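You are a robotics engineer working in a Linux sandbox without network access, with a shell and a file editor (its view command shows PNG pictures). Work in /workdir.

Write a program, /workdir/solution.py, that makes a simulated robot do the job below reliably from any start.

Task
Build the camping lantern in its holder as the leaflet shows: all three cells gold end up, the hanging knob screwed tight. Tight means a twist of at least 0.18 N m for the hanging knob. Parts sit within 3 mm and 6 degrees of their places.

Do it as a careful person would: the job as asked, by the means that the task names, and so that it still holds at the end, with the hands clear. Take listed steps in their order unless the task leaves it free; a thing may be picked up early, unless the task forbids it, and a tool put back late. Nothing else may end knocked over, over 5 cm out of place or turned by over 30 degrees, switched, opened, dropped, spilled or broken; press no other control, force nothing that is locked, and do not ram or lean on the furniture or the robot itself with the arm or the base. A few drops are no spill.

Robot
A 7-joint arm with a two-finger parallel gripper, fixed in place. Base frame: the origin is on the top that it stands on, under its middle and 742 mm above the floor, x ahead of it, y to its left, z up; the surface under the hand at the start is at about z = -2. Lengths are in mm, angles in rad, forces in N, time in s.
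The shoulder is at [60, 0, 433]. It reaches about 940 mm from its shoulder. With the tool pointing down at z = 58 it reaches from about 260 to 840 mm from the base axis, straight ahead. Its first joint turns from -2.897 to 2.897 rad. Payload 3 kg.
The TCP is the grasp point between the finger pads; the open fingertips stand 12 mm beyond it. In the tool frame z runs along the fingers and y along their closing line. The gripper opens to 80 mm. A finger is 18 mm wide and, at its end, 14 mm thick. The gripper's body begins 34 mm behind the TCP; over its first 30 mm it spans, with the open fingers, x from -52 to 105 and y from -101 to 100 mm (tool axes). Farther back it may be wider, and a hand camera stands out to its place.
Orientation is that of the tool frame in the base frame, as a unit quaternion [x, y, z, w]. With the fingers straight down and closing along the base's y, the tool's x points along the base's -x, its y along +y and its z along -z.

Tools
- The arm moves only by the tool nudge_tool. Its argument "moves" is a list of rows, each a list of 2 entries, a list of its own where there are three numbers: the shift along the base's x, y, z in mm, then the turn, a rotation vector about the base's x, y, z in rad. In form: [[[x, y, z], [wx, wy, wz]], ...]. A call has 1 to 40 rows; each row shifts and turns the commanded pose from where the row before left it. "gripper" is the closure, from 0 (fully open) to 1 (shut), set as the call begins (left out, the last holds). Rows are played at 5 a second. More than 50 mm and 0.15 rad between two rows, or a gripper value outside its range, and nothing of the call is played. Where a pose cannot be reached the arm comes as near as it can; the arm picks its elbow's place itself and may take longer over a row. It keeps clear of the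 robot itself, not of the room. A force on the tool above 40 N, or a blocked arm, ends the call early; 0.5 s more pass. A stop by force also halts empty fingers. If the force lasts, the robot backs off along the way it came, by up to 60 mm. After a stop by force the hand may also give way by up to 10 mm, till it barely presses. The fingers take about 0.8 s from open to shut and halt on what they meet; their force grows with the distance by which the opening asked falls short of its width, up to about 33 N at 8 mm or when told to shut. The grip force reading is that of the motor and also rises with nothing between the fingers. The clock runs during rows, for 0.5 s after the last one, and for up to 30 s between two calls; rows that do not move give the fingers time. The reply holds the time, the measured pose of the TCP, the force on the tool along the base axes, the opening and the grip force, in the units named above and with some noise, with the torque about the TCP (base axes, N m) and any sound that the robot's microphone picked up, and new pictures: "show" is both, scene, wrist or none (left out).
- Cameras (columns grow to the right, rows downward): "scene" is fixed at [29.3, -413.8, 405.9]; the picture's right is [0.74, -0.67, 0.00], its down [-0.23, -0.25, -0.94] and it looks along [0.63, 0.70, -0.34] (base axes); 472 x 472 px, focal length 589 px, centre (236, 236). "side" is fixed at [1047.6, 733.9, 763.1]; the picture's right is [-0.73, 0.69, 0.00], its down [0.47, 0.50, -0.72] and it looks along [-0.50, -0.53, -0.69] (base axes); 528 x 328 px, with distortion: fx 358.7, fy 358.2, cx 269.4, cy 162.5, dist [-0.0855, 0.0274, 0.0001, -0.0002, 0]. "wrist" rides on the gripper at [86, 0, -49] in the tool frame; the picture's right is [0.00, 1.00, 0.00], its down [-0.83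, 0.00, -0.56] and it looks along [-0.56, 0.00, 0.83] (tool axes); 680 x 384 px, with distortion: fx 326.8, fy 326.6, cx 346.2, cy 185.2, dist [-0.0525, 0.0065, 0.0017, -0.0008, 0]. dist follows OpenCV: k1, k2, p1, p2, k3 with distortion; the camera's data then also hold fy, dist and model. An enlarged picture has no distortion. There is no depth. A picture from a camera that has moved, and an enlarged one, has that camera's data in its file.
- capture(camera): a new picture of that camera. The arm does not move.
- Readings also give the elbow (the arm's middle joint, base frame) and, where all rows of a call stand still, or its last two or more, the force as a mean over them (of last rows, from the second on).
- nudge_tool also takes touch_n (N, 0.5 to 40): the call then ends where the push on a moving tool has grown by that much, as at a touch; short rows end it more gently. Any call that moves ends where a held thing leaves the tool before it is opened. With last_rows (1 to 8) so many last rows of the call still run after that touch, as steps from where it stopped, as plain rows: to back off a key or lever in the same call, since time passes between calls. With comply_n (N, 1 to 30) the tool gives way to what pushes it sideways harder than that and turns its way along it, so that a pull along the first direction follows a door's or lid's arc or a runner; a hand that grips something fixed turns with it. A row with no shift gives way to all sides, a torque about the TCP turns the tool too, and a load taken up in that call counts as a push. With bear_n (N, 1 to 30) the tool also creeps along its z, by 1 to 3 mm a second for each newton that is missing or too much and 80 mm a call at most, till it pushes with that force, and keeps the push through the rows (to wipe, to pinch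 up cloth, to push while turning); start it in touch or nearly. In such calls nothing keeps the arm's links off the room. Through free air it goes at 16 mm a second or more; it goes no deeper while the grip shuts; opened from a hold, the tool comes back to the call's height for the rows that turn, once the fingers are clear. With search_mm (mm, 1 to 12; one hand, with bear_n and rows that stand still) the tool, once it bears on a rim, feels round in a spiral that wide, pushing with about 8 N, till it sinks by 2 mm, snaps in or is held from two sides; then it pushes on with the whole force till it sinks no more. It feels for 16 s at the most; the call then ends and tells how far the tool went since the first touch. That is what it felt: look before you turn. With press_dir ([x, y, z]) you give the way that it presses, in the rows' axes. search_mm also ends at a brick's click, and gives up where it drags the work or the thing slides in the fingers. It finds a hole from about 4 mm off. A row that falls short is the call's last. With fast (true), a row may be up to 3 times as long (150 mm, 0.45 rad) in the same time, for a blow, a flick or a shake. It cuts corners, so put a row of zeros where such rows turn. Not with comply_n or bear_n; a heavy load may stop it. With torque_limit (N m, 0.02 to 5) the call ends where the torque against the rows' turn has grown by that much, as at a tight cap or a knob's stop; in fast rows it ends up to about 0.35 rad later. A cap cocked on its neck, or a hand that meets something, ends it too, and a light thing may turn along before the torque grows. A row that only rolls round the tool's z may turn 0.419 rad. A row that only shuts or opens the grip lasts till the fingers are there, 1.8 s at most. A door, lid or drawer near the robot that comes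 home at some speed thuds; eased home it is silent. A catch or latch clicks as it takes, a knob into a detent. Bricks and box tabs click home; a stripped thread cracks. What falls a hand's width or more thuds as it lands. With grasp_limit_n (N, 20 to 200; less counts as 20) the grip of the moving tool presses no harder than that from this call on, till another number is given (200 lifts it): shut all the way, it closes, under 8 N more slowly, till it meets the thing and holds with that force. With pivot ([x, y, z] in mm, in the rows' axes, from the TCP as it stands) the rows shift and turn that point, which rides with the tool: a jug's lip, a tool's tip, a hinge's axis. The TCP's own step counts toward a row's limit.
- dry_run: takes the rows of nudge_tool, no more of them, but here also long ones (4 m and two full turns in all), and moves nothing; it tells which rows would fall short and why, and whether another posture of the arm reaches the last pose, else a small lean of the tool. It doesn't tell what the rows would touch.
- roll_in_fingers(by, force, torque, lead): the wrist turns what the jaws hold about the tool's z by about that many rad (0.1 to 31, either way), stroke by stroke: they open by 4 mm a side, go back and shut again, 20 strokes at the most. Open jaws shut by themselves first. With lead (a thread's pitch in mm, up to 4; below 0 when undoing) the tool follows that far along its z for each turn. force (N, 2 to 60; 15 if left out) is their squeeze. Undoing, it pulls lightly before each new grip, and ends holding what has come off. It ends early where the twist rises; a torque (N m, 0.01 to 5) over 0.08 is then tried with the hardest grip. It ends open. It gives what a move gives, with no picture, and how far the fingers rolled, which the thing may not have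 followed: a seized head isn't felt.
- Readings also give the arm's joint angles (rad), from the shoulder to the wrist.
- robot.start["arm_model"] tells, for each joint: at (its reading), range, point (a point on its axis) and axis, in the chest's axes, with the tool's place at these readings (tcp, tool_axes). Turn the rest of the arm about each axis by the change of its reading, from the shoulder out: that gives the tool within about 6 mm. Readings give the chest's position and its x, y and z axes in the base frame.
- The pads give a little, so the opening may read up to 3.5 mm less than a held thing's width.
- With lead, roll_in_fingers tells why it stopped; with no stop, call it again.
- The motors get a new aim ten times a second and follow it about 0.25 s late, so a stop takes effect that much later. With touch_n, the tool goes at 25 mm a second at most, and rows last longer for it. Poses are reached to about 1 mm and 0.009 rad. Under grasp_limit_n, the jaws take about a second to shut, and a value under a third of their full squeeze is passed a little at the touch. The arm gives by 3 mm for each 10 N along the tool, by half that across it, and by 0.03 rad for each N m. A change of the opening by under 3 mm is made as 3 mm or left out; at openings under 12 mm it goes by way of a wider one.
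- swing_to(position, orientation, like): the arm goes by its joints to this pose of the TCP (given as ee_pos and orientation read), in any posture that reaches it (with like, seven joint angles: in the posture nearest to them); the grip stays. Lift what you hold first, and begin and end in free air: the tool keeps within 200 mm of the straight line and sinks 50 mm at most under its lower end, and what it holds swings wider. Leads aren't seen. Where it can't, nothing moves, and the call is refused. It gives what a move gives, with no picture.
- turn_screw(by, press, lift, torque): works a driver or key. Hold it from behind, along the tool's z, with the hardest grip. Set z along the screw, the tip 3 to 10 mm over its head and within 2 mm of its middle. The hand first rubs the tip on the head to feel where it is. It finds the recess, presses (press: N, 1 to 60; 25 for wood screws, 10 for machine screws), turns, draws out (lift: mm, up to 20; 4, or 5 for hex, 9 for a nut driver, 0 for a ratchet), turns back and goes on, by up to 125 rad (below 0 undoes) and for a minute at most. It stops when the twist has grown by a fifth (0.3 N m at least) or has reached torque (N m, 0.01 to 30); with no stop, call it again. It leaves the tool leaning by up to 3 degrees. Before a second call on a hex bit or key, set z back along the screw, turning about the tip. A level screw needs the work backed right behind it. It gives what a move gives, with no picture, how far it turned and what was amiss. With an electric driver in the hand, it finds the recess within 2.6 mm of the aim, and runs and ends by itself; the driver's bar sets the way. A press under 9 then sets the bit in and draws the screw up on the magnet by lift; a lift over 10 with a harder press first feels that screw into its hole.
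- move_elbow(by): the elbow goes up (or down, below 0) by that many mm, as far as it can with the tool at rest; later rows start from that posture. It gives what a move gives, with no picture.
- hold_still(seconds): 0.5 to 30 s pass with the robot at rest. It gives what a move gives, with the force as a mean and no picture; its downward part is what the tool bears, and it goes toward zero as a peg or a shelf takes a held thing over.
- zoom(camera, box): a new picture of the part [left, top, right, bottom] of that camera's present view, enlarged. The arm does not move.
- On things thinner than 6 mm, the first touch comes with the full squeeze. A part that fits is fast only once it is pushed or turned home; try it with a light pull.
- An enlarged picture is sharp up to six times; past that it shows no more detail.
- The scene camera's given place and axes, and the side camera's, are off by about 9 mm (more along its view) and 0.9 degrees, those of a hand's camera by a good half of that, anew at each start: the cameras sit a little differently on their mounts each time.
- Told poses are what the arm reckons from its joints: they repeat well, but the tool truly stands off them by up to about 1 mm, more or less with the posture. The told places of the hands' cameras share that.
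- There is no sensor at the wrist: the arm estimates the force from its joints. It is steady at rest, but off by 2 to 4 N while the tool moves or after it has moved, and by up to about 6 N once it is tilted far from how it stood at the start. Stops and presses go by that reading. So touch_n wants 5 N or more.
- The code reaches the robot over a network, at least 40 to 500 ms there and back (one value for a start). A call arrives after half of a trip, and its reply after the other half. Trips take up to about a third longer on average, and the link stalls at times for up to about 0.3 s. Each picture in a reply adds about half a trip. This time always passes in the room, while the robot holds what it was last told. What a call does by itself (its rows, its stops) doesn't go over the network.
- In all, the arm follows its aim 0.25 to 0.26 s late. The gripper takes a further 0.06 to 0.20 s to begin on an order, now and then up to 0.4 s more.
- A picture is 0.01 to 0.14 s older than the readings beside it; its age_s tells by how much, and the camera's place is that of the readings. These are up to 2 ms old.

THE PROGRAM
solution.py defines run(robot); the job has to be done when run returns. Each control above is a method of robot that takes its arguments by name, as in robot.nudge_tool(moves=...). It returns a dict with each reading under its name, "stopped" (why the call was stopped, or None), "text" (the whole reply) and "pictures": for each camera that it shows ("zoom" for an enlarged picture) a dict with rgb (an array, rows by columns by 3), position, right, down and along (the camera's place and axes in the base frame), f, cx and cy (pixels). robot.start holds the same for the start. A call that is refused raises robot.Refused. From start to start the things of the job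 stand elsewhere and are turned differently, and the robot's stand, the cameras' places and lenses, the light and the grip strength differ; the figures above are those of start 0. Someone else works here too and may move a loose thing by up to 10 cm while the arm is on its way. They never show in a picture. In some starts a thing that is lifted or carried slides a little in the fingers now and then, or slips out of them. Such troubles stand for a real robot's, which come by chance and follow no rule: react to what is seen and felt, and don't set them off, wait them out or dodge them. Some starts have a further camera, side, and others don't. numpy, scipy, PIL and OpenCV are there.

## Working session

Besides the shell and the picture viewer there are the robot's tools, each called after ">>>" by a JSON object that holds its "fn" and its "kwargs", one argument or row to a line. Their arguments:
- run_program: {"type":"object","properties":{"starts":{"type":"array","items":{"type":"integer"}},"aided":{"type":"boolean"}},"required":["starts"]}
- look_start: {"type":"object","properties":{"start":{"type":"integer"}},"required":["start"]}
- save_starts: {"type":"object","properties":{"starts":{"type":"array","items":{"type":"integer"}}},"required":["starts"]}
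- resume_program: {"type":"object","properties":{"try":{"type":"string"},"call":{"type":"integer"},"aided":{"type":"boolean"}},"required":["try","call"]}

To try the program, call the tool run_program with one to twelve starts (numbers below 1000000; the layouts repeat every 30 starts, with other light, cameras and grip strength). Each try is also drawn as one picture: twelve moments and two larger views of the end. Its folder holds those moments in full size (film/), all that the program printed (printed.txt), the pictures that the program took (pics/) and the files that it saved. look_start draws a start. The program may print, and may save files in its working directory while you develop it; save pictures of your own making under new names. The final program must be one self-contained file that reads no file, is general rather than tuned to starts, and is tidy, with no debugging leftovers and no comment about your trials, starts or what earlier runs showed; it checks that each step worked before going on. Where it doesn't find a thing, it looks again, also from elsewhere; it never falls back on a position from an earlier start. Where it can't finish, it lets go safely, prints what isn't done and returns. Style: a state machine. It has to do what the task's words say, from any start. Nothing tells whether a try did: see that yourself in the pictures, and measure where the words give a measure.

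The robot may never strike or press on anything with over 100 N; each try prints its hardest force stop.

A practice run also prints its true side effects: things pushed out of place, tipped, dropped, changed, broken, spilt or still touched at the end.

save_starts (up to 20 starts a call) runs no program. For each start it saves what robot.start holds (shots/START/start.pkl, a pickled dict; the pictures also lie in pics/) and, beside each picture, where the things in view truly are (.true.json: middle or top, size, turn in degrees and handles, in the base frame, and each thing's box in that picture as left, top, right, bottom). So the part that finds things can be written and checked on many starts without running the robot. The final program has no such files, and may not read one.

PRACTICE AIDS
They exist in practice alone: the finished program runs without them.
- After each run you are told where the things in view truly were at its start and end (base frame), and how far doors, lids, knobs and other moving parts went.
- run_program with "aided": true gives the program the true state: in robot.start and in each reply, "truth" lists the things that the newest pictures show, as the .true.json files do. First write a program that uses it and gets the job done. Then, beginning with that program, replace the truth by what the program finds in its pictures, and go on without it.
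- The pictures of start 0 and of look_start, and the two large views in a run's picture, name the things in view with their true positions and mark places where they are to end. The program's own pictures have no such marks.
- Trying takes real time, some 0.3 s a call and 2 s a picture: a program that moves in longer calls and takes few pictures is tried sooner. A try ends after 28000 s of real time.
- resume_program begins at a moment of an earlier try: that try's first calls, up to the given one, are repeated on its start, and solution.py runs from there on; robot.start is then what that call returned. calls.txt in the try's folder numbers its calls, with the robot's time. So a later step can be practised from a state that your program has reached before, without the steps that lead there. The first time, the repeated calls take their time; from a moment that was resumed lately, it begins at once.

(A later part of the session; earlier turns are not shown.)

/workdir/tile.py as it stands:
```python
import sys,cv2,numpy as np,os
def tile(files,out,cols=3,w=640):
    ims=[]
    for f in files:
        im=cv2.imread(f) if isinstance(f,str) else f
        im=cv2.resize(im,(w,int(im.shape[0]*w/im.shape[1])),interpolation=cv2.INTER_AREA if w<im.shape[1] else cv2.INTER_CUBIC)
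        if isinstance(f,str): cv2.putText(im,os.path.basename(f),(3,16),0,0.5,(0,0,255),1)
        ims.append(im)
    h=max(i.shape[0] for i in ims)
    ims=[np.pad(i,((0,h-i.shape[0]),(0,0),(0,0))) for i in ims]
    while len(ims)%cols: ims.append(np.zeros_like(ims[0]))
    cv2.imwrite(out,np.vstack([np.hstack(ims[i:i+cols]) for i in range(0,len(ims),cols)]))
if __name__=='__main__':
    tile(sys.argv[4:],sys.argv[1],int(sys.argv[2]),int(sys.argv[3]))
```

```bash
cd /workdir && ls && cat src/a_geometry.py src/b_kinematics.py src/c_parts.py
```

```text
geo.py
geo2.py
lib.py
mont.py
pics
runs
shots
solution.py
src
start0
summ.py
t_base.py
t_cal.py
t_det.py
tile.py
x0.py
x_survey.py
"""Builds the camping lantern: three cells, lamp deck, diffuser, globe, hood and hanging knob.

Lengths are in mm, angles in rad, forces in N. The states of the job are in class Job.
"""
from dataclasses import dataclass, field

import cv2
import numpy as np
from scipy import ndimage
from scipy.spatial.transform import Rotation

UP = np.array([0.0, 0.0, 1.0])


# ---------------------------------------------------------------- geometry

def unit(v):
    v = np.asarray(v, float)
    return v / np.maximum(np.linalg.norm(v, axis=-1, keepdims=True), 1e-12)


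def turn(vector):
    return Rotation.from_rotvec(vector).as_matrix()


def turn_between(start, end):
    return Rotation.from_matrix(end @ start.T).as_rotvec()


def heading(angle):
    """The level unit vector(s) at that bearing."""
    return np.stack([np.cos(angle), np.sin(angle), np.zeros_like(angle)], axis=-1)


def bearing(v):
    return float(np.arctan2(v[1], v[0]))


def wrap(angle):
    return (angle + np.pi) % (2 * np.pi) - np.pi


def level_distance(a, b):
    return np.linalg.norm((np.asarray(a) - np.asarray(b))[..., :2], axis=-1)


def angle_between(a, b):
    return float(np.arccos(np.clip(unit(a) @ unit(b), -1, 1)))


def aligning(a, b):
    """The least turn that takes direction a to direction b."""
    return turn(unit(np.cross(a, b)) * angle_between(a, b))


@dataclass
class Pose:
    p: np.ndarray
    R: np.ndarray = field(default_factory=lambda: np.eye(3))

    def __post_init__(self):
        self.p = np.array(self.p, float)

    def __call__(self, points):
        return np.asarray(points, float) @ self.R.T + self.p

    def __matmul__(self, other):
        return Pose(self(other.p), self.R @ other.R)

    def inverse(self):
        return Pose(-self.R.T @ self.p, self.R.T)

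    def shifted(self, by):
        return Pose(self.p + by, self.R)

    @property
    def axis(self):
        return self.R[:, 2]


def small_pose(x):
    """A pose from three shifts and a rotation vector."""
    return Pose(x[:3], turn(x[3:6]))


# ---------------------------------------------------------------- kinematics

def tool_rotation(azimuth, lean):
    """Fingers down, leaning toward `azimuth`; the camera is behind, low for a positive lean."""
    return turn(UP * azimuth) @ turn([0, np.pi - lean, 0])


class Kinematics:
    """Forward and inverse kinematics from the arm's own model, for many postures at once."""

    def __init__(self, start):
        model = start["arm_model"]
        chest = Pose(start["chest position"], np.array(start["chest axes"]).T)
        self.zero = np.array(model["at"])
        self.low, self.high = np.array(model["range"]).T
        self.points = chest(model["point"])
        self.axes = unit(np.array(model["axis"]) @ chest.R.T)
        self.tool = chest @ Pose(model["tcp"], np.array(model["tool_axes"]).T)
        self.shoulder = self.points[0]

    def forward(self, q):
        """The tool's place and axes, and each joint's place and axis, for each row of q."""
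        q = np.atleast_2d(q)
        R, shift = np.tile(np.eye(3), (len(q), 1, 1)), np.zeros((len(q), 3))
        points, axes = [], []
        for point, axis, angle in zip(self.points, self.axes, (q - self.zero).T):
            points.append(R @ point + shift)
            axes.append(R @ axis)
            R = R @ turn(angle[:, None] * axis)
            shift = points[-1] - R @ point
        return R @ self.tool.p + shift, R @ self.tool.R, np.stack(points, 1), np.stack(axes, 1)

    def easy_postures(self, p, R):
        """Elbow-up postures that roughly face the given tool poses."""
        wrist = p - 200 * R[:, :, 2] - self.shoulder
        q = np.tile([0, 0.4, 0, 2.0, 0, 0.9, 0], (len(p), 1))
        q[:, 0] = np.arctan2(wrist[:, 1], wrist[:, 0])
        middle = (self.low[6] + self.high[6]) / 2
        q[:, 6] = middle + wrap(q[:, 0] - np.arctan2(-R[:, 0, 1], R[:, 1, 1]) - middle)
        return q

    def solve(self, poses, near=None):
        """Postures for the poses, and their strain (infinite where a pose is out of reach)."""
        p, R = np.array([pose.p for pose in poses]), np.array([pose.R for pose in poses])
        low, high = self.low + 0.04, self.high - 0.04
        q = np.clip(self.easy_postures(p, R) if near is None else near, low, high)
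        for step in range(40):
            at, facing, points, axes = self.forward(q)
            twist = Rotation.from_matrix(R @ facing.transpose(0, 2, 1)).as_rotvec()
            error = np.hstack([(p - at) / 300, twist])
            Jt = np.concatenate([np.cross(axes, at[:, None] - points) / 300, axes], axis=2)
            J = Jt.transpose(0, 2, 1)
            ease = np.clip(-0.15 * self.strain(q)[1], -0.1, 0.1) * (step < 30)
            rest = error[..., None] - J @ ease[..., None]
            change = ease + (Jt @ np.linalg.solve(J @ Jt + 1e-3 * np.eye(6), rest))[..., 0]
            change /= np.maximum(1, np.abs(change).max(axis=1, keepdims=True) / 0.3)
            q = np.clip(q + change, low, high)
        return q, np.where(np.linalg.norm(error, axis=1) < 0.002, self.strain(q)[0], np.inf)

    def strain(self, q):
        """How awkward postures are, and the slope of that: a swung elbow, joints near their ends."""
        weight = np.array([0, 0, 1.0, 0, 0.15, 0, 0])
        low = self.low + [0.4, 0.4, 0.4, 0.8, 0.4, 0.6, 0.5]
        high = self.high - [0.4, 0.3, 0.4, 0.25, 0.4, 0.4, 0.5]
        beyond = q - np.clip(q, low, high)
        return (weight * q ** 2 + 5 * beyond ** 2).sum(axis=1), 2 * (weight * q + 5 * beyond)


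# ---------------------------------------------------------------- the parts

# Colour keys: weights of red, green and blue that fall by about 1 across an edge, going outward.
GREEN = np.array([-1, 1, 0]) / 25
BLUE = np.array([-1, 0, 1]) / 30
GOLD = np.array([1, 0, -1]) / 70
IVORY = np.array([1.15, 0.15, -0.85]) / 16
GLASS = np.array([-1, 0.2, 0.95]) / 7
DARK = -np.ones(3) / 150
SHADE = -np.ones(3) / 60

BASE_HEIGHT, BASE_RADIUS = 54.0, 40.0
WELL_RADIUS, WELL_OFFSET = 13.55, 21.0
ROD_HEIGHT, ROD_RADIUS = 175.0, 3.0


@dataclass
class Rim:
    """A circular edge. Only its `side` counts: +1 where its wall faces the eye, -1 where not."""
    radius: float
    z: float
    key: np.ndarray
    side: int = 0
    count: int = 72
    centre: tuple = (0.0, 0.0, 0.0)
    lobes: int = 0
    swell: float = 0.0

    def trace(self, eye):
        angle = np.arange(self.count) * 2 * np.pi / self.count
        out = heading(angle)
        radius = self.radius + self.swell * np.cos(self.lobes * angle)
        slope = -self.swell * self.lobes * np.sin(self.lobes * angle) / self.radius
        points = self.centre + radius[:, None] * out + self.z * UP
        along = unit(np.cross(UP, out) + slope[:, None] * out)
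        keep = self.side * ((eye - points) * out).sum(axis=1) >= 0
        return points[keep], along[keep], out[keep]


@dataclass
class Wall:
    """The two silhouette lines of a cylinder."""
    radius: float
    low: float
    high: float
    key: np.ndarray
    count: int = 16

    def trace(self, eye):
        distance = np.hypot(eye[0], eye[1])
        if distance < self.radius + 0.12 * abs(eye[2]):
            return (np.zeros((0, 3)),) * 3
        out = heading(bearing(eye) + np.repeat([1, -1], self.count) * np.arccos(self.radius / distance))
        z = np.tile(np.linspace(self.low, self.high, self.count), 2)
        return self.radius * out + z[:, None] * UP, np.tile(UP, (len(z), 1)), out


@dataclass(eq=False)
class Shape:
    """A thing as upright cylinders (radius, low, high) and the edges that show in a picture."""
    name: str
    solids: list
    edges: list

    def outline(self, eye):
        """Points, tangents, outward directions, keys and edge numbers, as seen from `eye`."""
        traces = [edge.trace(eye) for edge in self.edges]
        points, along, out = (np.vstack(column) for column in zip(*traces))
        number = np.repeat(np.arange(len(traces)), [len(trace[0]) for trace in traces])
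        keys = np.array([edge.key for edge in self.edges])[number]
        seen = ~hidden(points, eye, self.solids)
        return points[seen], along[seen], out[seen], keys[seen], number[seen]


@dataclass(eq=False)
class Kind(Shape):
    """A kind of loose part; its origin is the middle of its underside."""
    width: float        # between the pads
    grip: float         # height of the pads' middle
    lean: float         # of the hand, when it fits the part
    entry: float        # height of the underside over the table when it meets its guide
    seat: float         # the same, when it is home

    @property
    def radius(self):
        return max(solid[0] for solid in self.solids)

    @property
    def height(self):
        return max(solid[2] for solid in self.solids)


def hidden(points, eye, solids, slack=0.9):
    """Which of the points have one of the upright cylinders between them and the eye."""
    ray = eye - points
    rise = np.where(np.abs(ray[:, 2]) < 1e-6, 1e-6, ray[:, 2])
    nearest = -(points * ray)[:, :2].sum(axis=1) / np.maximum((ray[:, :2] ** 2).sum(axis=1), 1e-9)
    blocked = np.zeros(len(points), bool)
    for radius, low, high in solids:
        ends = np.sort((np.array([[low + slack], [high - slack]]) - points[:, 2]) / rise, axis=0)
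        first, last = np.clip(ends, 0, 1)
        closest = points + np.clip(nearest, first, last)[:, None] * ray
        blocked |= (last > first) & (np.hypot(closest[:, 0], closest[:, 1]) < radius - slack)
    return blocked


WELLS = WELL_OFFSET * heading(np.arange(3) * 2 * np.pi / 3)

BASE = Shape("lantern base", [(BASE_RADIUS, 0, BASE_HEIGHT), (ROD_RADIUS + 1.5, 0, ROD_HEIGHT)],
             [Rim(BASE_RADIUS, BASE_HEIGHT, GREEN, -1, 120), Rim(BASE_RADIUS, BASE_HEIGHT, -SHADE, 1, 60)]
             + [Rim(WELL_RADIUS, BASE_HEIGHT, SHADE, 0, 48, well) for well in WELLS])

CELL = Kind("cell", [(13, 0, 48.5)],
            [Rim(13, 0.5, BLUE, 1), Wall(13, 3, 32, BLUE), Rim(13, 35.5, GOLD, 1),
             Wall(13, 37, 46, GOLD, 6), Rim(13, 47.3, GOLD, -1)],
            width=26, grip=44, lean=0.7, entry=BASE_HEIGHT, seat=19)
DECK = Kind("lamp deck", [(40, 0, 21), (34, 0, 26), (10.4, 0, 90.3)],
            [Rim(40, 0.4, GREEN, 1, 120), Wall(40, 3, 18, GREEN, 6), Rim(40, 20.8, GREEN, -1, 120),
             Rim(10.35, 88.4, -SHADE, -1, 40), Rim(3.7, 90.3, DARK, 0, 24)],
            width=20.5, grip=86.5, lean=0, entry=ROD_HEIGHT - 15, seat=BASE_HEIGHT)
DIFFUSER = Kind("diffuser tube", [(14.9, 0, 66.6)],
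                [Rim(14.85, 0.5, IVORY, 1), Wall(14.85, 4, 62, IVORY, 24), Rim(14.85, 66.2, IVORY, -1),
                 Rim(11.2, 66.0, SHADE, 0, 48)],
                width=29.5, grip=65, lean=0, entry=144, seat=75)
GLOBE = Kind("globe", [(29, 0, 70)],
             [Rim(29, 0.3, GLASS, 1, 100), Wall(29, 4, 66, GLASS, 24), Rim(29, 69.8, GLASS, -1, 100)],
             width=58, grip=66, lean=0, entry=80, seat=75)
HOOD = Kind("hood", [(42, 0, 3), (27, 0, 6), (17.3, 0, 20.2)],
            [Rim(42, 0.4, GREEN, 1, 120), Rim(42, 3, GREEN, -1, 120), Rim(3.7, 20.2, SHADE, 0, 32)],
            width=34.4, grip=18, lean=0, entry=ROD_HEIGHT, seat=145)
KNOB = Kind("hanging knob", [(9, 0, 5), (14, 4.5, 16), (9, 16, 34)],
            [Rim(14.9, 4.8, DARK, 1, 100, lobes=10, swell=0.6),
             Rim(14.9, 15.2, DARK, -1, 100, lobes=10, swell=0.6)],
            width=30.3, grip=13, lean=0, entry=ROD_HEIGHT, seat=165)

ORDER = [CELL, CELL, CELL, DECK, DIFFUSER, GLOBE, HOOD, KNOB]
```

```bash
cd /workdir && cat src/d_vision.py src/e_detect.py
```

```text
# ---------------------------------------------------------------- vision

class View:
    """A picture with its camera; `mount` is how the camera truly sits against its told place."""

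    def __init__(self, picture, mount=None):
        self.rgb = np.asarray(picture["rgb"], np.float32)
        self.f = picture["f"]
        self.centre = np.array([picture["cx"], picture["cy"]]) - 0.5
        u, _, vt = np.linalg.svd(np.column_stack([picture["right"], picture["down"], picture["along"]]))
        self.told = Pose(picture["position"], u @ vt)
        self.pose = self.told if mount is None else self.told @ mount
        self.clear = np.zeros(self.rgb.shape[:2], np.uint8)
        self.clear[3:-3, 3:-3] = 1

    def pixels(self, local):
        """Where points that are given in the camera's frame show."""
        return self.f * local[..., :2] / np.maximum(local[..., 2:], 1.0) + self.centre

    def project(self, points):
        return self.pixels(self.pose.inverse()(points))

    def cover(self, corners):
        """Marks what lies behind a convex body as unseen."""
        hull = cv2.convexHull(np.clip(self.project(corners), -2e4, 2e4).astype(np.int32))
        cv2.fillConvexPoly(self.clear, hull, 0)

    def shows(self, pixels):
        column, row = np.moveaxis(np.round(pixels).astype(int), -1, 0)
        rows, columns = self.clear.shape
        return self.clear[np.clip(row, 0, rows - 1), np.clip(column, 0, columns - 1)] > 0

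    def colours(self, pixels, blur=0.8):
        """The colours at a table of pixel positions."""
        image = cv2.GaussianBlur(self.rgb, (0, 0), blur)
        where = np.clip(pixels, -1, 1e4).astype(np.float32)
        return cv2.remap(image, where, None, cv2.INTER_LINEAR, borderMode=cv2.BORDER_REPLICATE)


class Trace:
    """A shape's outline in a view, with the strength of the picture's edges across it."""

    def __init__(self, view, shape, local, reach):
        """`local` is the shape's pose in the camera's frame; `reach` (mm) is how far to look."""
        points, along, out, keys, number = shape.outline(local.inverse().p)
        pixels = view.pixels(local(points))
        seen = view.shows(pixels)
        self.view, self.expected = view, len(points)
        self.points, self.pixels, self.number = points[seen], pixels[seen], number[seen]
        self.scale = view.f / max(np.linalg.norm(local(points.mean(axis=0))), 1.0)
        tangent = unit(view.pixels(local(self.points + 0.1 * along[seen])) - self.pixels)
        outward = view.pixels(local(self.points + 0.1 * out[seen])) - self.pixels
        self.normal = tangent[:, ::-1] * [1, -1]
        self.normal *= np.where((self.normal * outward).sum(axis=1) < 0, -1, 1)[:, None]
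        self.step = max(0.5, reach * self.scale / 60, self.scale / 12)
        half = int(max(reach * self.scale, 3) / self.step)
        self.offsets = np.arange(-half, half + 1) * self.step
        self.strength = np.zeros((len(self.points), len(self.offsets)))
        if len(self.points):
            across = np.arange(-half - 3, half + 4)[:, None] * self.step
            line = self.pixels[:, None] + self.normal[:, None] * across
            lines = np.vstack([line + tangent[:, None] * k * self.step for k in (-3, 0, 3)])
            colour = view.colours(lines, max(0.9, self.step)).reshape(3, len(line), -1, 3).mean(axis=0)
            level = (colour * keys[seen][:, None]).sum(axis=2)
            self.strength = np.maximum(level[:, :-6] - level[:, 6:], 0) * view.shows(line[:, 3:-3])

    def shift(self, local):
        """How far (pixels) each point moves outward when the shape takes that pose."""
        return ((self.view.pixels(local(self.points)) - self.pixels) * self.normal).sum(axis=1)

    def slopes(self, place, x, spread):
        """How far each point moves outward when one of x grows by its spread."""
        shifts = [self.shift(place(x + step, self.view)) for step in np.diag(spread / 1000)]
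        return 1000 * (shifts - self.shift(place(x, self.view))).T

    def peaks(self):
        """The offset (pixels) and the strength of the best edge near each point."""
        s = self.strength
        top = (s[:, 1:-1] >= s[:, :-2]) & (s[:, 1:-1] > s[:, 2:])
        near = np.exp(-(self.offsets[1:-1] / self.offsets[-1]) ** 2)
        i, k = np.arange(len(s)), (top * s[:, 1:-1] * near).argmax(axis=1) + 1
        before, at, after = s[i, k - 1], s[i, k], s[i, k + 1]
        between = np.clip(0.5 * (after - before) / np.maximum(2 * at - before - after, 1e-6), -1, 1)
        return self.offsets[k] + between * self.step, at * top[i, k - 1]


@dataclass
class Fit:
    x: np.ndarray
    match: float        # the share of the visible outline that lies on an edge
    weakest: float      # the same for the worst of the shape's edges
    seen: float         # the share of the outline that is in the picture


def align(view, shape, place, x, spread, reach):
    """Searches x +- spread for where the outline lies best; place(x, view) gives its local pose."""
    trace = Trace(view, shape, place(x, view), reach)
    if len(trace.points) < 10:
        return x
    slopes = trace.slopes(place, x, spread) / trace.step
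    evidence = trace.strength ** 2 / (trace.strength ** 2 + 0.25)
    rows, middle = np.arange(len(slopes)), len(trace.offsets) // 2
    random = np.random.default_rng(0)
    tries = random.uniform(-1, 1, (3000, len(x)))
    for size in (0.08, 0.04, 0.02, 0.01, 0.005):
        table = ndimage.gaussian_filter1d(evidence, max(0.5, 0.5 * size * middle), axis=1)
        table[:, [0, -1]] = 0
        column = np.clip(np.rint(tries @ slopes.T).astype(int) + middle, 0, 2 * middle)
        score = table[rows, column].mean(axis=1) - 0.02 * (tries ** 2).mean(axis=1)
        best = tries[np.argsort(-score)[:30]]
        first, second, third = best[random.integers(0, 30, (3, 900))]
        tries = np.vstack([best, first + 0.5 * (second - third) + random.normal(0, size, first.shape)])
    return x + best[0] * spread


def refine(views, shape, place, x, spread, reaches=(1.5, 1.0, 0.7), prior=None):
    """Moves the outline onto the nearest edges in all the views, by robust least squares."""
    prior = x if prior is None else prior
    for reach in reaches:
        traces = [Trace(view, shape, place(x, view), reach) for view in views]
        noise = np.concatenate([np.full(len(t.points), max(0.6, 0.2 * reach * t.scale)) for t in traces])
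        slopes = np.vstack([t.slopes(place, x, spread) for t in traces]) / noise[:, None]
        offset, strength = np.hstack([t.peaks() for t in traces])
        change = np.zeros(len(x))
        for _ in range(6):
            miss = offset / noise - slopes @ change
            weighted = slopes.T * np.clip(2 * strength - 0.3, 0, 1) / (1 + miss ** 2)
            change = np.linalg.solve(weighted @ slopes + 4 * np.eye(len(x)),
                                     weighted @ (offset / noise) - 4 * (x - prior) / spread)
        x = x + change * spread
    good = (np.abs(offset / noise - slopes @ change) < 3) & (strength > 0.3)
    number = np.concatenate([t.number for t in traces])
    shares = [good[number == k].mean() for k in np.unique(number) if (number == k).sum() >= 15]
    return Fit(x, good.sum() / max(len(good), 10), min(shares, default=0.0),
               len(good) / max(sum(t.expected for t in traces), 1))


def fit_pose(view, shape, pose, spread, pivot=0.0, search=True):
    """The pose near the given one at which the shape shows, and how well it does.

    `spread` holds how far it may be shifted along and turned about its own axes (0: not at all);
    it turns about the point `pivot` up its axis.
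    """
    spread = np.array(spread, float)
    free = np.eye(6)[spread > 0]
    spread = spread[spread > 0]

    def moved(x):
        return pose @ Pose(pivot * UP) @ small_pose(x @ free) @ Pose(-pivot * UP)

    def place(x, seen_by):
        return seen_by.pose.inverse() @ moved(x)

    x = np.zeros(len(spread))
    if search:
        reach = 1.2 * np.linalg.norm((spread @ free) * [1, 1, 0.5, 40, 40, 10])
        x = align(view, shape, place, x, spread, reach)
        x = align(view, shape, place, x, spread / 3, reach / 3)
    fit = refine([view], shape, place, x, spread, prior=0 * x)
    return moved(fit.x), fit


def table_grid(centre, half, pitch, z):
    steps = np.arange(-half, half + pitch, pitch)
    x, y = np.meshgrid(centre[0] + steps, centre[1] + steps)
    return np.dstack([x, y, np.full_like(x, z)])


def spot_base(view):
    """Roughly where a green drum stands on a wooden board, or None."""
    pitch = 5.0
    grid = table_grid([0, 0], 900, pitch, 0.0)
    distance = np.linalg.norm(table_grid([0, 0], 75, pitch, 0.0), axis=2)
    score = level_distance(grid, [0, 0, 0]) < 900
    for height, hues, area in ((BASE_HEIGHT - 8, (115, 175), distance < BASE_RADIUS),
                               (14, (20, 55), (distance > 52) & (distance < 72))):
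        pixels = view.project(grid + height * UP)
        hue, saturation, _ = cv2.split(cv2.cvtColor(view.colours(pixels), cv2.COLOR_RGB2HSV))
        mask = (hue > hues[0]) & (hue < hues[1]) & (saturation > 0.25) & view.shows(pixels)
        score = score * cv2.filter2D(mask.astype(np.float32), -1, area / area.sum())
    best = np.unravel_index(score.argmax(), score.shape)
    return grid[best] if score[best] > 0.25 else None


def calibrate(views, bases):
    """The camera's mount and the base's pose that explain the base's pose in each of the views."""
    spread = np.array([5, 5, 5, 0.01, 0.01, 0.01, 10, 10, 10, 0.1])

    def base(x):
        return Pose(bases[-1].p + x[6:9], turn(x[9] * UP) @ bases[-1].R)

    def place(x, view):
        return (view.told @ small_pose(x)).inverse() @ base(x)

    traces = [Trace(view, BASE, view.pose.inverse() @ seen, 1.0) for view, seen in zip(views, bases)]
    x = np.zeros(len(spread))
    for _ in range(3):
        slopes = np.vstack([t.slopes(place, x, spread) for t in traces])
        miss = np.concatenate([t.shift(place(x, t.view)) for t in traces])
        x = x - spread * np.linalg.solve(slopes.T @ slopes + 30 * np.eye(len(x)),
                                         slopes.T @ miss + 30 * x / spread)
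    fit = refine(views, BASE, place, x, spread, prior=0 * x)
    return small_pose(fit.x), base(fit.x), fit


def spot_parts(view, kind, table, count=3):
    """The places in the view where the rims of that kind of part fit best, best first."""
    pitch = 2.0
    eye = view.pose.p
    middle = eye + view.pose.axis * min((eye[2] - table) / max(-view.pose.axis[2], 0.1), 700)
    rims = [edge for edge in kind.edges if isinstance(edge, Rim) and edge.radius > 10.5]
    score = 0.0
    for rim in rims:
        grid = table_grid(middle, min(1.1 * (eye[2] - table), 560), pitch, table)
        pixels = view.project(grid + rim.z * UP)
        level = cv2.GaussianBlur(view.colours(pixels) @ rim.key, (0, 0), 0.8)
        fall = -4 * np.dstack(np.gradient(level)[::-1])
        fall /= 0.4 + np.linalg.norm(fall, axis=2, keepdims=True)
        counts = view.shows(pixels) & (rim.side * (((eye - grid)[..., :2] * unit(fall)).sum(axis=2)
                                                   - rim.radius) >= 0)
        around = table_grid([0, 0], pitch * (rim.radius // pitch + 3), pitch, 0)
        ring = np.exp(-((np.linalg.norm(around, axis=2) - rim.radius) / pitch) ** 2)
        for axis in (0, 1):
            kernel = ring * unit(around)[..., axis] / ring.sum()
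            score = score + cv2.filter2D(fall[..., axis] * counts, -1, kernel)
    score /= sum(0.5 if rim.side else 1.0 for rim in rims)
    peaks = (score == ndimage.maximum_filter(score, int(2 * kind.radius / pitch))) & (score > 0.15)
    order = np.argsort(-score[peaks])
    return grid[peaks][order], score[peaks][order]


LEAFLET_CORNERS = np.array([[-210, 45, 265], [-210, -96, 3], [210, -96, 3], [210, 45, 265.0]])


def spot_leaflet(views, base):
    """The pose of the leaflet, from its foot and side edges, or None. It faces the holder."""
    steps = np.linspace(0.03, 0.97, 24)[:, None]
    corners = zip(LEAFLET_CORNERS, LEAFLET_CORNERS[1:])
    edge = np.vstack([a + steps * (b - a) for a, b in corners])
    inward = np.repeat([[1, 0, 0], unit(LEAFLET_CORNERS[0] - LEAFLET_CORNERS[1]), [-1, 0, 0]], 24, axis=0)
    levels = [cv2.GaussianBlur(view.rgb @ IVORY, (0, 0), 1.0) for view in views]

    def support(tries, width):
        R = turn(tries[:, 2:] * UP).transpose(0, 2, 1)
        total = np.zeros((len(tries), len(edge)))
        for view, level in zip(views, levels):
            pixels = [view.project((edge + side * width * inward + tries[:, None] * [1, 1, 0]) @ R + base)
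                      for side in (1, -1)]
            inner, outer = (cv2.remap(level, np.clip(p, -1, 1e4).astype(np.float32), None, cv2.INTER_LINEAR)
                            for p in pixels)
            total += (np.clip(inner - outer, 0, 1) - 0.45) * view.shows(pixels[0]) * view.shows(pixels[1])
        return np.clip(total, -0.45, 0.55).mean(axis=1)

    pitch = np.array([30, 20, 0.1])
    ranges = np.arange(-8, 9), np.arange(9, 27), np.arange(63)
    tries = np.stack(np.meshgrid(*ranges), axis=-1).reshape(-1, 3) * pitch
    nearby = np.stack(np.meshgrid(*[np.arange(-2, 3)] * 3), axis=-1).reshape(-1, 3)
    for width in (22, 10, 5, 4):
        score = support(tries, width)
        best = tries[np.argsort(-score)[:12]]
        pitch = pitch / 2.5
        tries = (best[:, None] + nearby * pitch).reshape(-1, 3)
    if score.max() < 0.15:
        return None
    return Pose(base, turn(best[0, 2] * UP)) @ Pose(best[0] * [1, 1, 0]), score.max()
```

```bash
cd /workdir && cat src/f_room.py src/g_arm.py x_survey.py lib.py
```

```text
# ---------------------------------------------------------------- what the hand must keep clear of

PAD_MIDDLE = 3.0        # beyond the TCP
FULL_GAP = 80.0


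def box_points(low, high, pitch):
    """Points all over the surface of a box."""
    steps = [np.linspace(a, b, int(np.ceil(abs(b - a) / pitch)) + 1) for a, b in zip(low, high)]
    points = np.stack(np.meshgrid(*steps), axis=-1).reshape(-1, 3)
    return points[(np.isclose(points, low) | np.isclose(points, high)).any(axis=1)]


def finger_pieces(gap, pitch, margin=0.0):
    """The pad, the slanted shank and the root of each finger, as points in the tool frame."""
    pad = box_points([-9 - margin, -margin, -6 - margin], [9 + margin, 14 + margin, 12 + margin], pitch)
    shank = box_points([-10 - margin, 7 - margin, -24], [10 + margin, 15 + margin, -6], pitch)
    shank[:, 1] -= 0.62 * (shank[:, 2] + 6)
    root = box_points([-11 - margin, 17 - margin, -36], [11 + margin, 27 + margin, -24], pitch)
    return [(piece + [0, gap / 2, 0]) * [1, side, 1] for piece in (pad, shank, root) for side in (1, -1)]


HAND = np.vstack([
    box_points([-21, -102, -60], [21, 102, -34], 9),
    box_points([-31, -104, -125], [31, 104, -60], 16),
    box_points([-45, -100, -170], [45, 100, -125], 30),
    box_points([-42, -42, -260], [42, 42, -100], 30),
    box_points([-52, -19, -86], [-25, 19, -45], 6),
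    Pose([97, 0, -68], turn([0, -0.6, 0]))(box_points([-14, -17, -14], [14, 17, 14], 7)),
    Pose([58, 0, -91], turn([0, -0.4, 0]))(box_points([-33, -6, -6], [33, 6, 6], 9)),
])


def outside(*excess):
    """The signed distance from a body, given by how much points exceed it in each direction."""
    excess = np.stack(excess)
    return np.linalg.norm(np.maximum(excess, 0), axis=0) + np.minimum(excess.max(axis=0), 0)


@dataclass
class Post:
    """An upright cylinder that reaches down without end."""
    centre: np.ndarray
    radius: float
    top: float

    def distance(self, points):
        return outside(level_distance(points, self.centre) - self.radius, points[..., 2] - self.top)


@dataclass
class Block:
    pose: Pose
    half: tuple

    def distance(self, points):
        return outside(*np.moveaxis(np.abs(self.pose.inverse()(points)) - self.half, -1, 0))


def robot_bodies(shoulder):
    """The robot's own plate, column and mast."""
    return [Block(Pose([-70, 0, 85]), (230, 212, 17)), Post(shoulder, 95, shoulder[2] + 110),
            Post(np.array([-230, 150, 0]), 60, 2000)]


def leaflet_bodies(leaflet):
    """The leaning leaflet, with a margin, and the wall behind it."""
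    return [Block(leaflet @ Pose([0, 15, 108], turn([-0.494, 0, 0])), (222, 58, 160)),
            Block(leaflet @ Pose([0, 220, 0]), (420, 100, 1500))]


def distance_to(bodies, points):
    return np.min([body.distance(points) for body in bodies], axis=0)


def hand_clearance(bodies, poses, gap):
    points = np.vstack([HAND] + finger_pieces(gap, 6))
    return np.array([distance_to(bodies, pose(points)).min() for pose in poses])


def link_clearance(bodies, kinematics, postures):
    """How far the forearm and the wrist stay from the bodies."""
    joints = kinematics.forward(postures)[2]
    forearm = np.linspace(joints[:, 3], joints[:, 5], 5, axis=1)
    return distance_to(bodies, np.hstack([forearm, joints[:, 6:]])).min(axis=1) - 75


# ---------------------------------------------------------------- the arm

class Trouble(Exception):
    """A step did not go as planned."""


def line(start, goal, step, swing=0.13):
    """Evenly spaced poses from just after `start` to `goal`."""
    shift, twist = goal.p - start.p, turn_between(start.R, goal.R)
    count = int(np.ceil(max(np.linalg.norm(shift) / step, np.linalg.norm(twist) / swing, 1)))
    return [Pose(start.p + shift * k / count, turn(twist * k / count) @ start.R) for k in range(1, count + 1)]


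def azimuth_and_lean(R):
    azimuth = np.arctan2(-R[..., 0, 1], R[..., 1, 1])
    return azimuth, np.arctan2((R[..., 2] * heading(azimuth)).sum(axis=-1), -R[..., 2, 2])


class Arm:
    """The robot's controls in absolute poses, and the hand's camera."""

    def __init__(self, robot):
        self.robot = robot
        self.kinematics = Kinematics(robot.start)
        self.read(robot.start)
        self.aim = self.pose
        self.lens = View(robot.start["pictures"]["wrist"])
        self.told_camera = self.pose.inverse() @ self.lens.told
        self.mount = Pose(np.zeros(3))

    def read(self, reply):
        self.pose = Pose(reply["ee_pos"], Rotation.from_quat(reply["orientation"]).as_matrix())
        self.joints = np.array(reply["joint angles"])
        self.force, self.torque = np.array(reply["ft_force"]), np.array(reply["torque"])
        self.gap, self.stopped = reply["finger_gap"], reply["stopped"]

    def follow(self, poses, **options):
        """Plays the poses as rows; False if something stopped the arm before the last."""
        for first in range(0, len(poses), 40):
            path = [self.aim] + poses[first:first + 40]
            rows = [[(b.p - a.p).tolist(), turn_between(a.R, b.R).tolist()] for a, b in zip(path, path[1:])]
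            self.read(self.robot.nudge_tool(moves=rows, **options))
            self.aim = path[-1]
            if self.stopped:
                passed = [pose for a, b in zip(path, path[1:]) for pose in [a] + line(a, b, 0.3, 0.01)]
                self.aim = min(passed, key=self.miss)
            if "bear_n" in options or self.miss(self.aim) > 12:
                self.aim = self.pose
            if self.stopped or self.miss(path[-1]) > 12:
                return False
        return True

    def miss(self, pose):
        return np.linalg.norm(pose.p - self.pose.p) + 70 * np.linalg.norm(pose.R - self.pose.R)

    def move(self, goal, step=40.0):
        """Goes straight to the goal through free air."""
        if not self.follow(line(self.aim, goal, step)):
            raise Trouble(f"a move ended early ({self.stopped})")

    def feel(self, goal, force=6.0, step=3.0):
        """Goes slowly toward the goal; True if it got there without a touch."""
        return self.follow(line(self.aim, goal, step), touch_n=force)

    def set_gap(self, gap):
        self.follow([self.aim] * 2, gripper=float(np.clip(1 - gap / FULL_GAP, 0, 1)))

    def raised(self, pose, height):
        """The pose at that height or higher, and not too near the robot's column."""
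        away = (pose.p - self.kinematics.shoulder) * [1, 1, 0]
        push = max(0.0, 310 - np.linalg.norm(away)) * unit(away)
        return pose.shifted(push + max(0.0, height - pose.p[2]) * UP)

    def travel(self, goal, posture, height):
        """Goes to the goal by way of that height, and arrives in about that posture."""
        start, end = self.raised(self.aim, height), self.raised(goal, height)
        posture = self.kinematics.solve([end], posture[None])[0][0]
        turning = self.kinematics.forward(np.linspace(self.joints, posture, 40))[1]
        azimuths, leans = azimuth_and_lean(np.array([start.R, *turning, end.R]))
        azimuths = np.unwrap(azimuths)
        count = int(max(np.linalg.norm(end.p - start.p) / 38,
                        np.hypot(azimuths[-1] - azimuths[0], leans[-1] - leans[0]) / 0.12)) + 2
        stations = np.linspace([*start.p, azimuths[0], leans[0]], [*end.p, azimuths[-1], leans[-1]], count)
        route = [self.raised(Pose(s[:3], tool_rotation(s[3], s[4])), height) for s in stations]
        if np.linalg.norm(start.p - self.aim.p) > 1:
            self.move(start)
        gap = self.gap
        self.follow([pose for a, b in zip([self.aim] + route[1:], route[1:]) for pose in line(a, b, 48, 0.145)])
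        if abs(self.gap - gap) > 5 or "force" in (self.stopped or ""):
            raise Trouble(f"the way was broken off ({self.stopped})")
        self.settle(end, posture)
        if np.linalg.norm(goal.p - end.p) > 1:
            self.move(goal)

    def settle(self, pose, posture):
        """Brings the elbow back to the planned posture, from which long moves let it drift."""
        try:
            self.read(self.robot.swing_to(position=pose.p.tolist(), like=posture.tolist(),
                                          orientation=Rotation.from_matrix(pose.R).as_quat().tolist()))
        except self.robot.Refused:
            pass
        self.aim = pose if self.miss(pose) < 6 else self.pose
        if self.aim is not pose:
            raise Trouble("the arm did not get to its place")

    def looking(self, target, azimuth, slant, distance):
        """The tool's pose that aims the camera at the target, slanting toward that azimuth."""
        along = self.told_camera.axis
        R = tool_rotation(azimuth, slant - angle_between(along, UP))
        return Pose(target - R @ self.told_camera(distance * UP), R)

    def picture(self, points=None):
        """The hand camera's view, enlarged to the given points, with the fingers marked unseen."""
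        size = np.array(self.lens.rgb.shape[1::-1])
        low, high = np.zeros(2), size
        if points is not None:
            pixels = self.lens.pixels((self.pose @ self.told_camera @ self.mount).inverse()(points))
            low = np.clip(pixels.min(axis=0), 0, size - 40)
            high = np.clip(pixels.max(axis=0), low + 40, size)
        reply = self.robot.zoom(camera="wrist", box=[int(v) for v in (*low, *high)])
        view = View(reply["pictures"]["zoom"], self.mount)
        self.pose = view.told @ self.told_camera.inverse()
        for piece in finger_pieces(self.gap, 100, margin=1.0):
            view.cover(self.pose(piece))
        return view


def run(robot):
    import pickle,time,builtins
    LOG=open('log.txt','w')
    def print(*a): builtins.print(*a,file=LOG,flush=True)
    np.set_printoptions(suppress=True,precision=2,linewidth=200)
    arm=Arm(robot); K=arm.kinematics
    bodies=robot_bodies(K.shoulder)
    def go(poses,costs):
        q,c=K.solve(poses); c=c+np.array(costs)+0.03*((q-arm.joints)**2).sum(1)
        c[hand_clearance(bodies,poses,80)<30]=np.inf
        k=int(np.argmin(c)); arm.travel(poses[k],q[k],300); print('go',k,c[k],arm.pose.p,q[k],arm.joints)
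    def around(c,r,h): return box_points(c-[r,r,0],c+[r,r,h],999)
    b=spot_base(View(robot.start['pictures']['scene']))
    az=bearing(b-K.shoulder)
    C=[(a,s) for a in(0,np.pi/2,-np.pi/2) for s in (0.1,0.25,0.4)]
    go([arm.looking(b,az+a,s,430) for a,s in C],[4*s*s for a,s in C])
    b=spot_base(arm.picture())
    v=arm.picture(around(b+50*UP,60,0))
    fits=[fit_pose(v,BASE,Pose(b,turn(UP*y)),[16,16,20,0,0,0.3]) for y in np.arange(4)*np.pi/6]
    base,fit=max(fits,key=lambda f:f[1].match); print(b,base.p,[round(f[1].match,2) for f in fits])
    views=[v];bases=[base]
    for a,s,d,side in [(-np.pi/2,0.3,300,110),(0,0.65,380,0),(0,0.2,270,0),(np.pi/2,0.3,300,-110),(np.pi,0.55,360,0)]:
        t=base.p+BASE_HEIGHT*UP
        go([arm.looking(t+side*heading(az+a+np.pi/2),az+a+da,s,d) for da in(0,-0.4,0.4)],[0,.3,.3])
        v=arm.picture(around(t,52,0))
        seen,fit=fit_pose(v,BASE,base,[14,14,14,0,0,0.05]); print(seen.p,fit)
        views.append(v);bases.append(seen)
    arm.mount,base,fit=calibrate(views,bases); print('CAL',fit.x[:3],fit.x[3:6]*1000,base.p,np.degrees(bearing(base.R[:,0])),fit.match)
    wide=[]
    for r in (0,270,-250):
        t=base.p+r*heading(az)
        C=[(a,s) for a in(0,np.pi) for s in (-0.45,-0.3,-0.15,0,0.15,0.3,0.45)]
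        go([arm.looking(t,az+a,s,490) for a,s in C],[4*s*s for a,s in C])
        wide.append(arm.picture())
    def pack(v): return dict(rgb=v.rgb.astype(np.uint8),f=v.f,cx=v.centre[0]+.5,cy=v.centre[1]+.5,position=v.told.p,right=v.told.R[:,0],down=v.told.R[:,1],along=v.told.R[:,2],clear=v.clear)
    pickle.dump(dict(cal=[pack(v) for v in views],wide=[pack(v) for v in wide],mount=fit.x[:6],base=(base.p,base.R),truth=robot.start.get('truth')),open('data.pkl','wb'))
import os; os.environ['OMP_NUM_THREADS']='1'; os.environ['OPENBLAS_NUM_THREADS']='1'
import pickle,json,glob,re,sys,time
for f in sorted(glob.glob('/workdir/src/*.py')): exec(compile(open(f).read(),f,'exec'))
from tile import tile
np.set_printoptions(suppress=True,precision=2,linewidth=200,legacy='1.25')
def unpack(p,mount=None):
    v=View(p,mount); v.clear=p['clear'].copy(); return v
NAMES={'large cell':CELL,'lamp deck':DECK,'diffuser tube':DIFFUSER,'lantern globe':GLOBE,'lantern hood':HOOD,'hanging knob':KNOB}
def draw(im,v,shape,pose,c=(0,0,255)):
    P=shape.outline((pose.inverse()@v.pose).p)[0]; uv=v.project(pose(P))
    for u in uv[v.shows(uv)]: cv2.circle(im,tuple(np.round(u*16).astype(int).tolist()),10,c,-1,cv2.LINE_AA,4)
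    return im
def bgr(v): return v.rgb[:,:,::-1].astype(np.uint8).copy()
```

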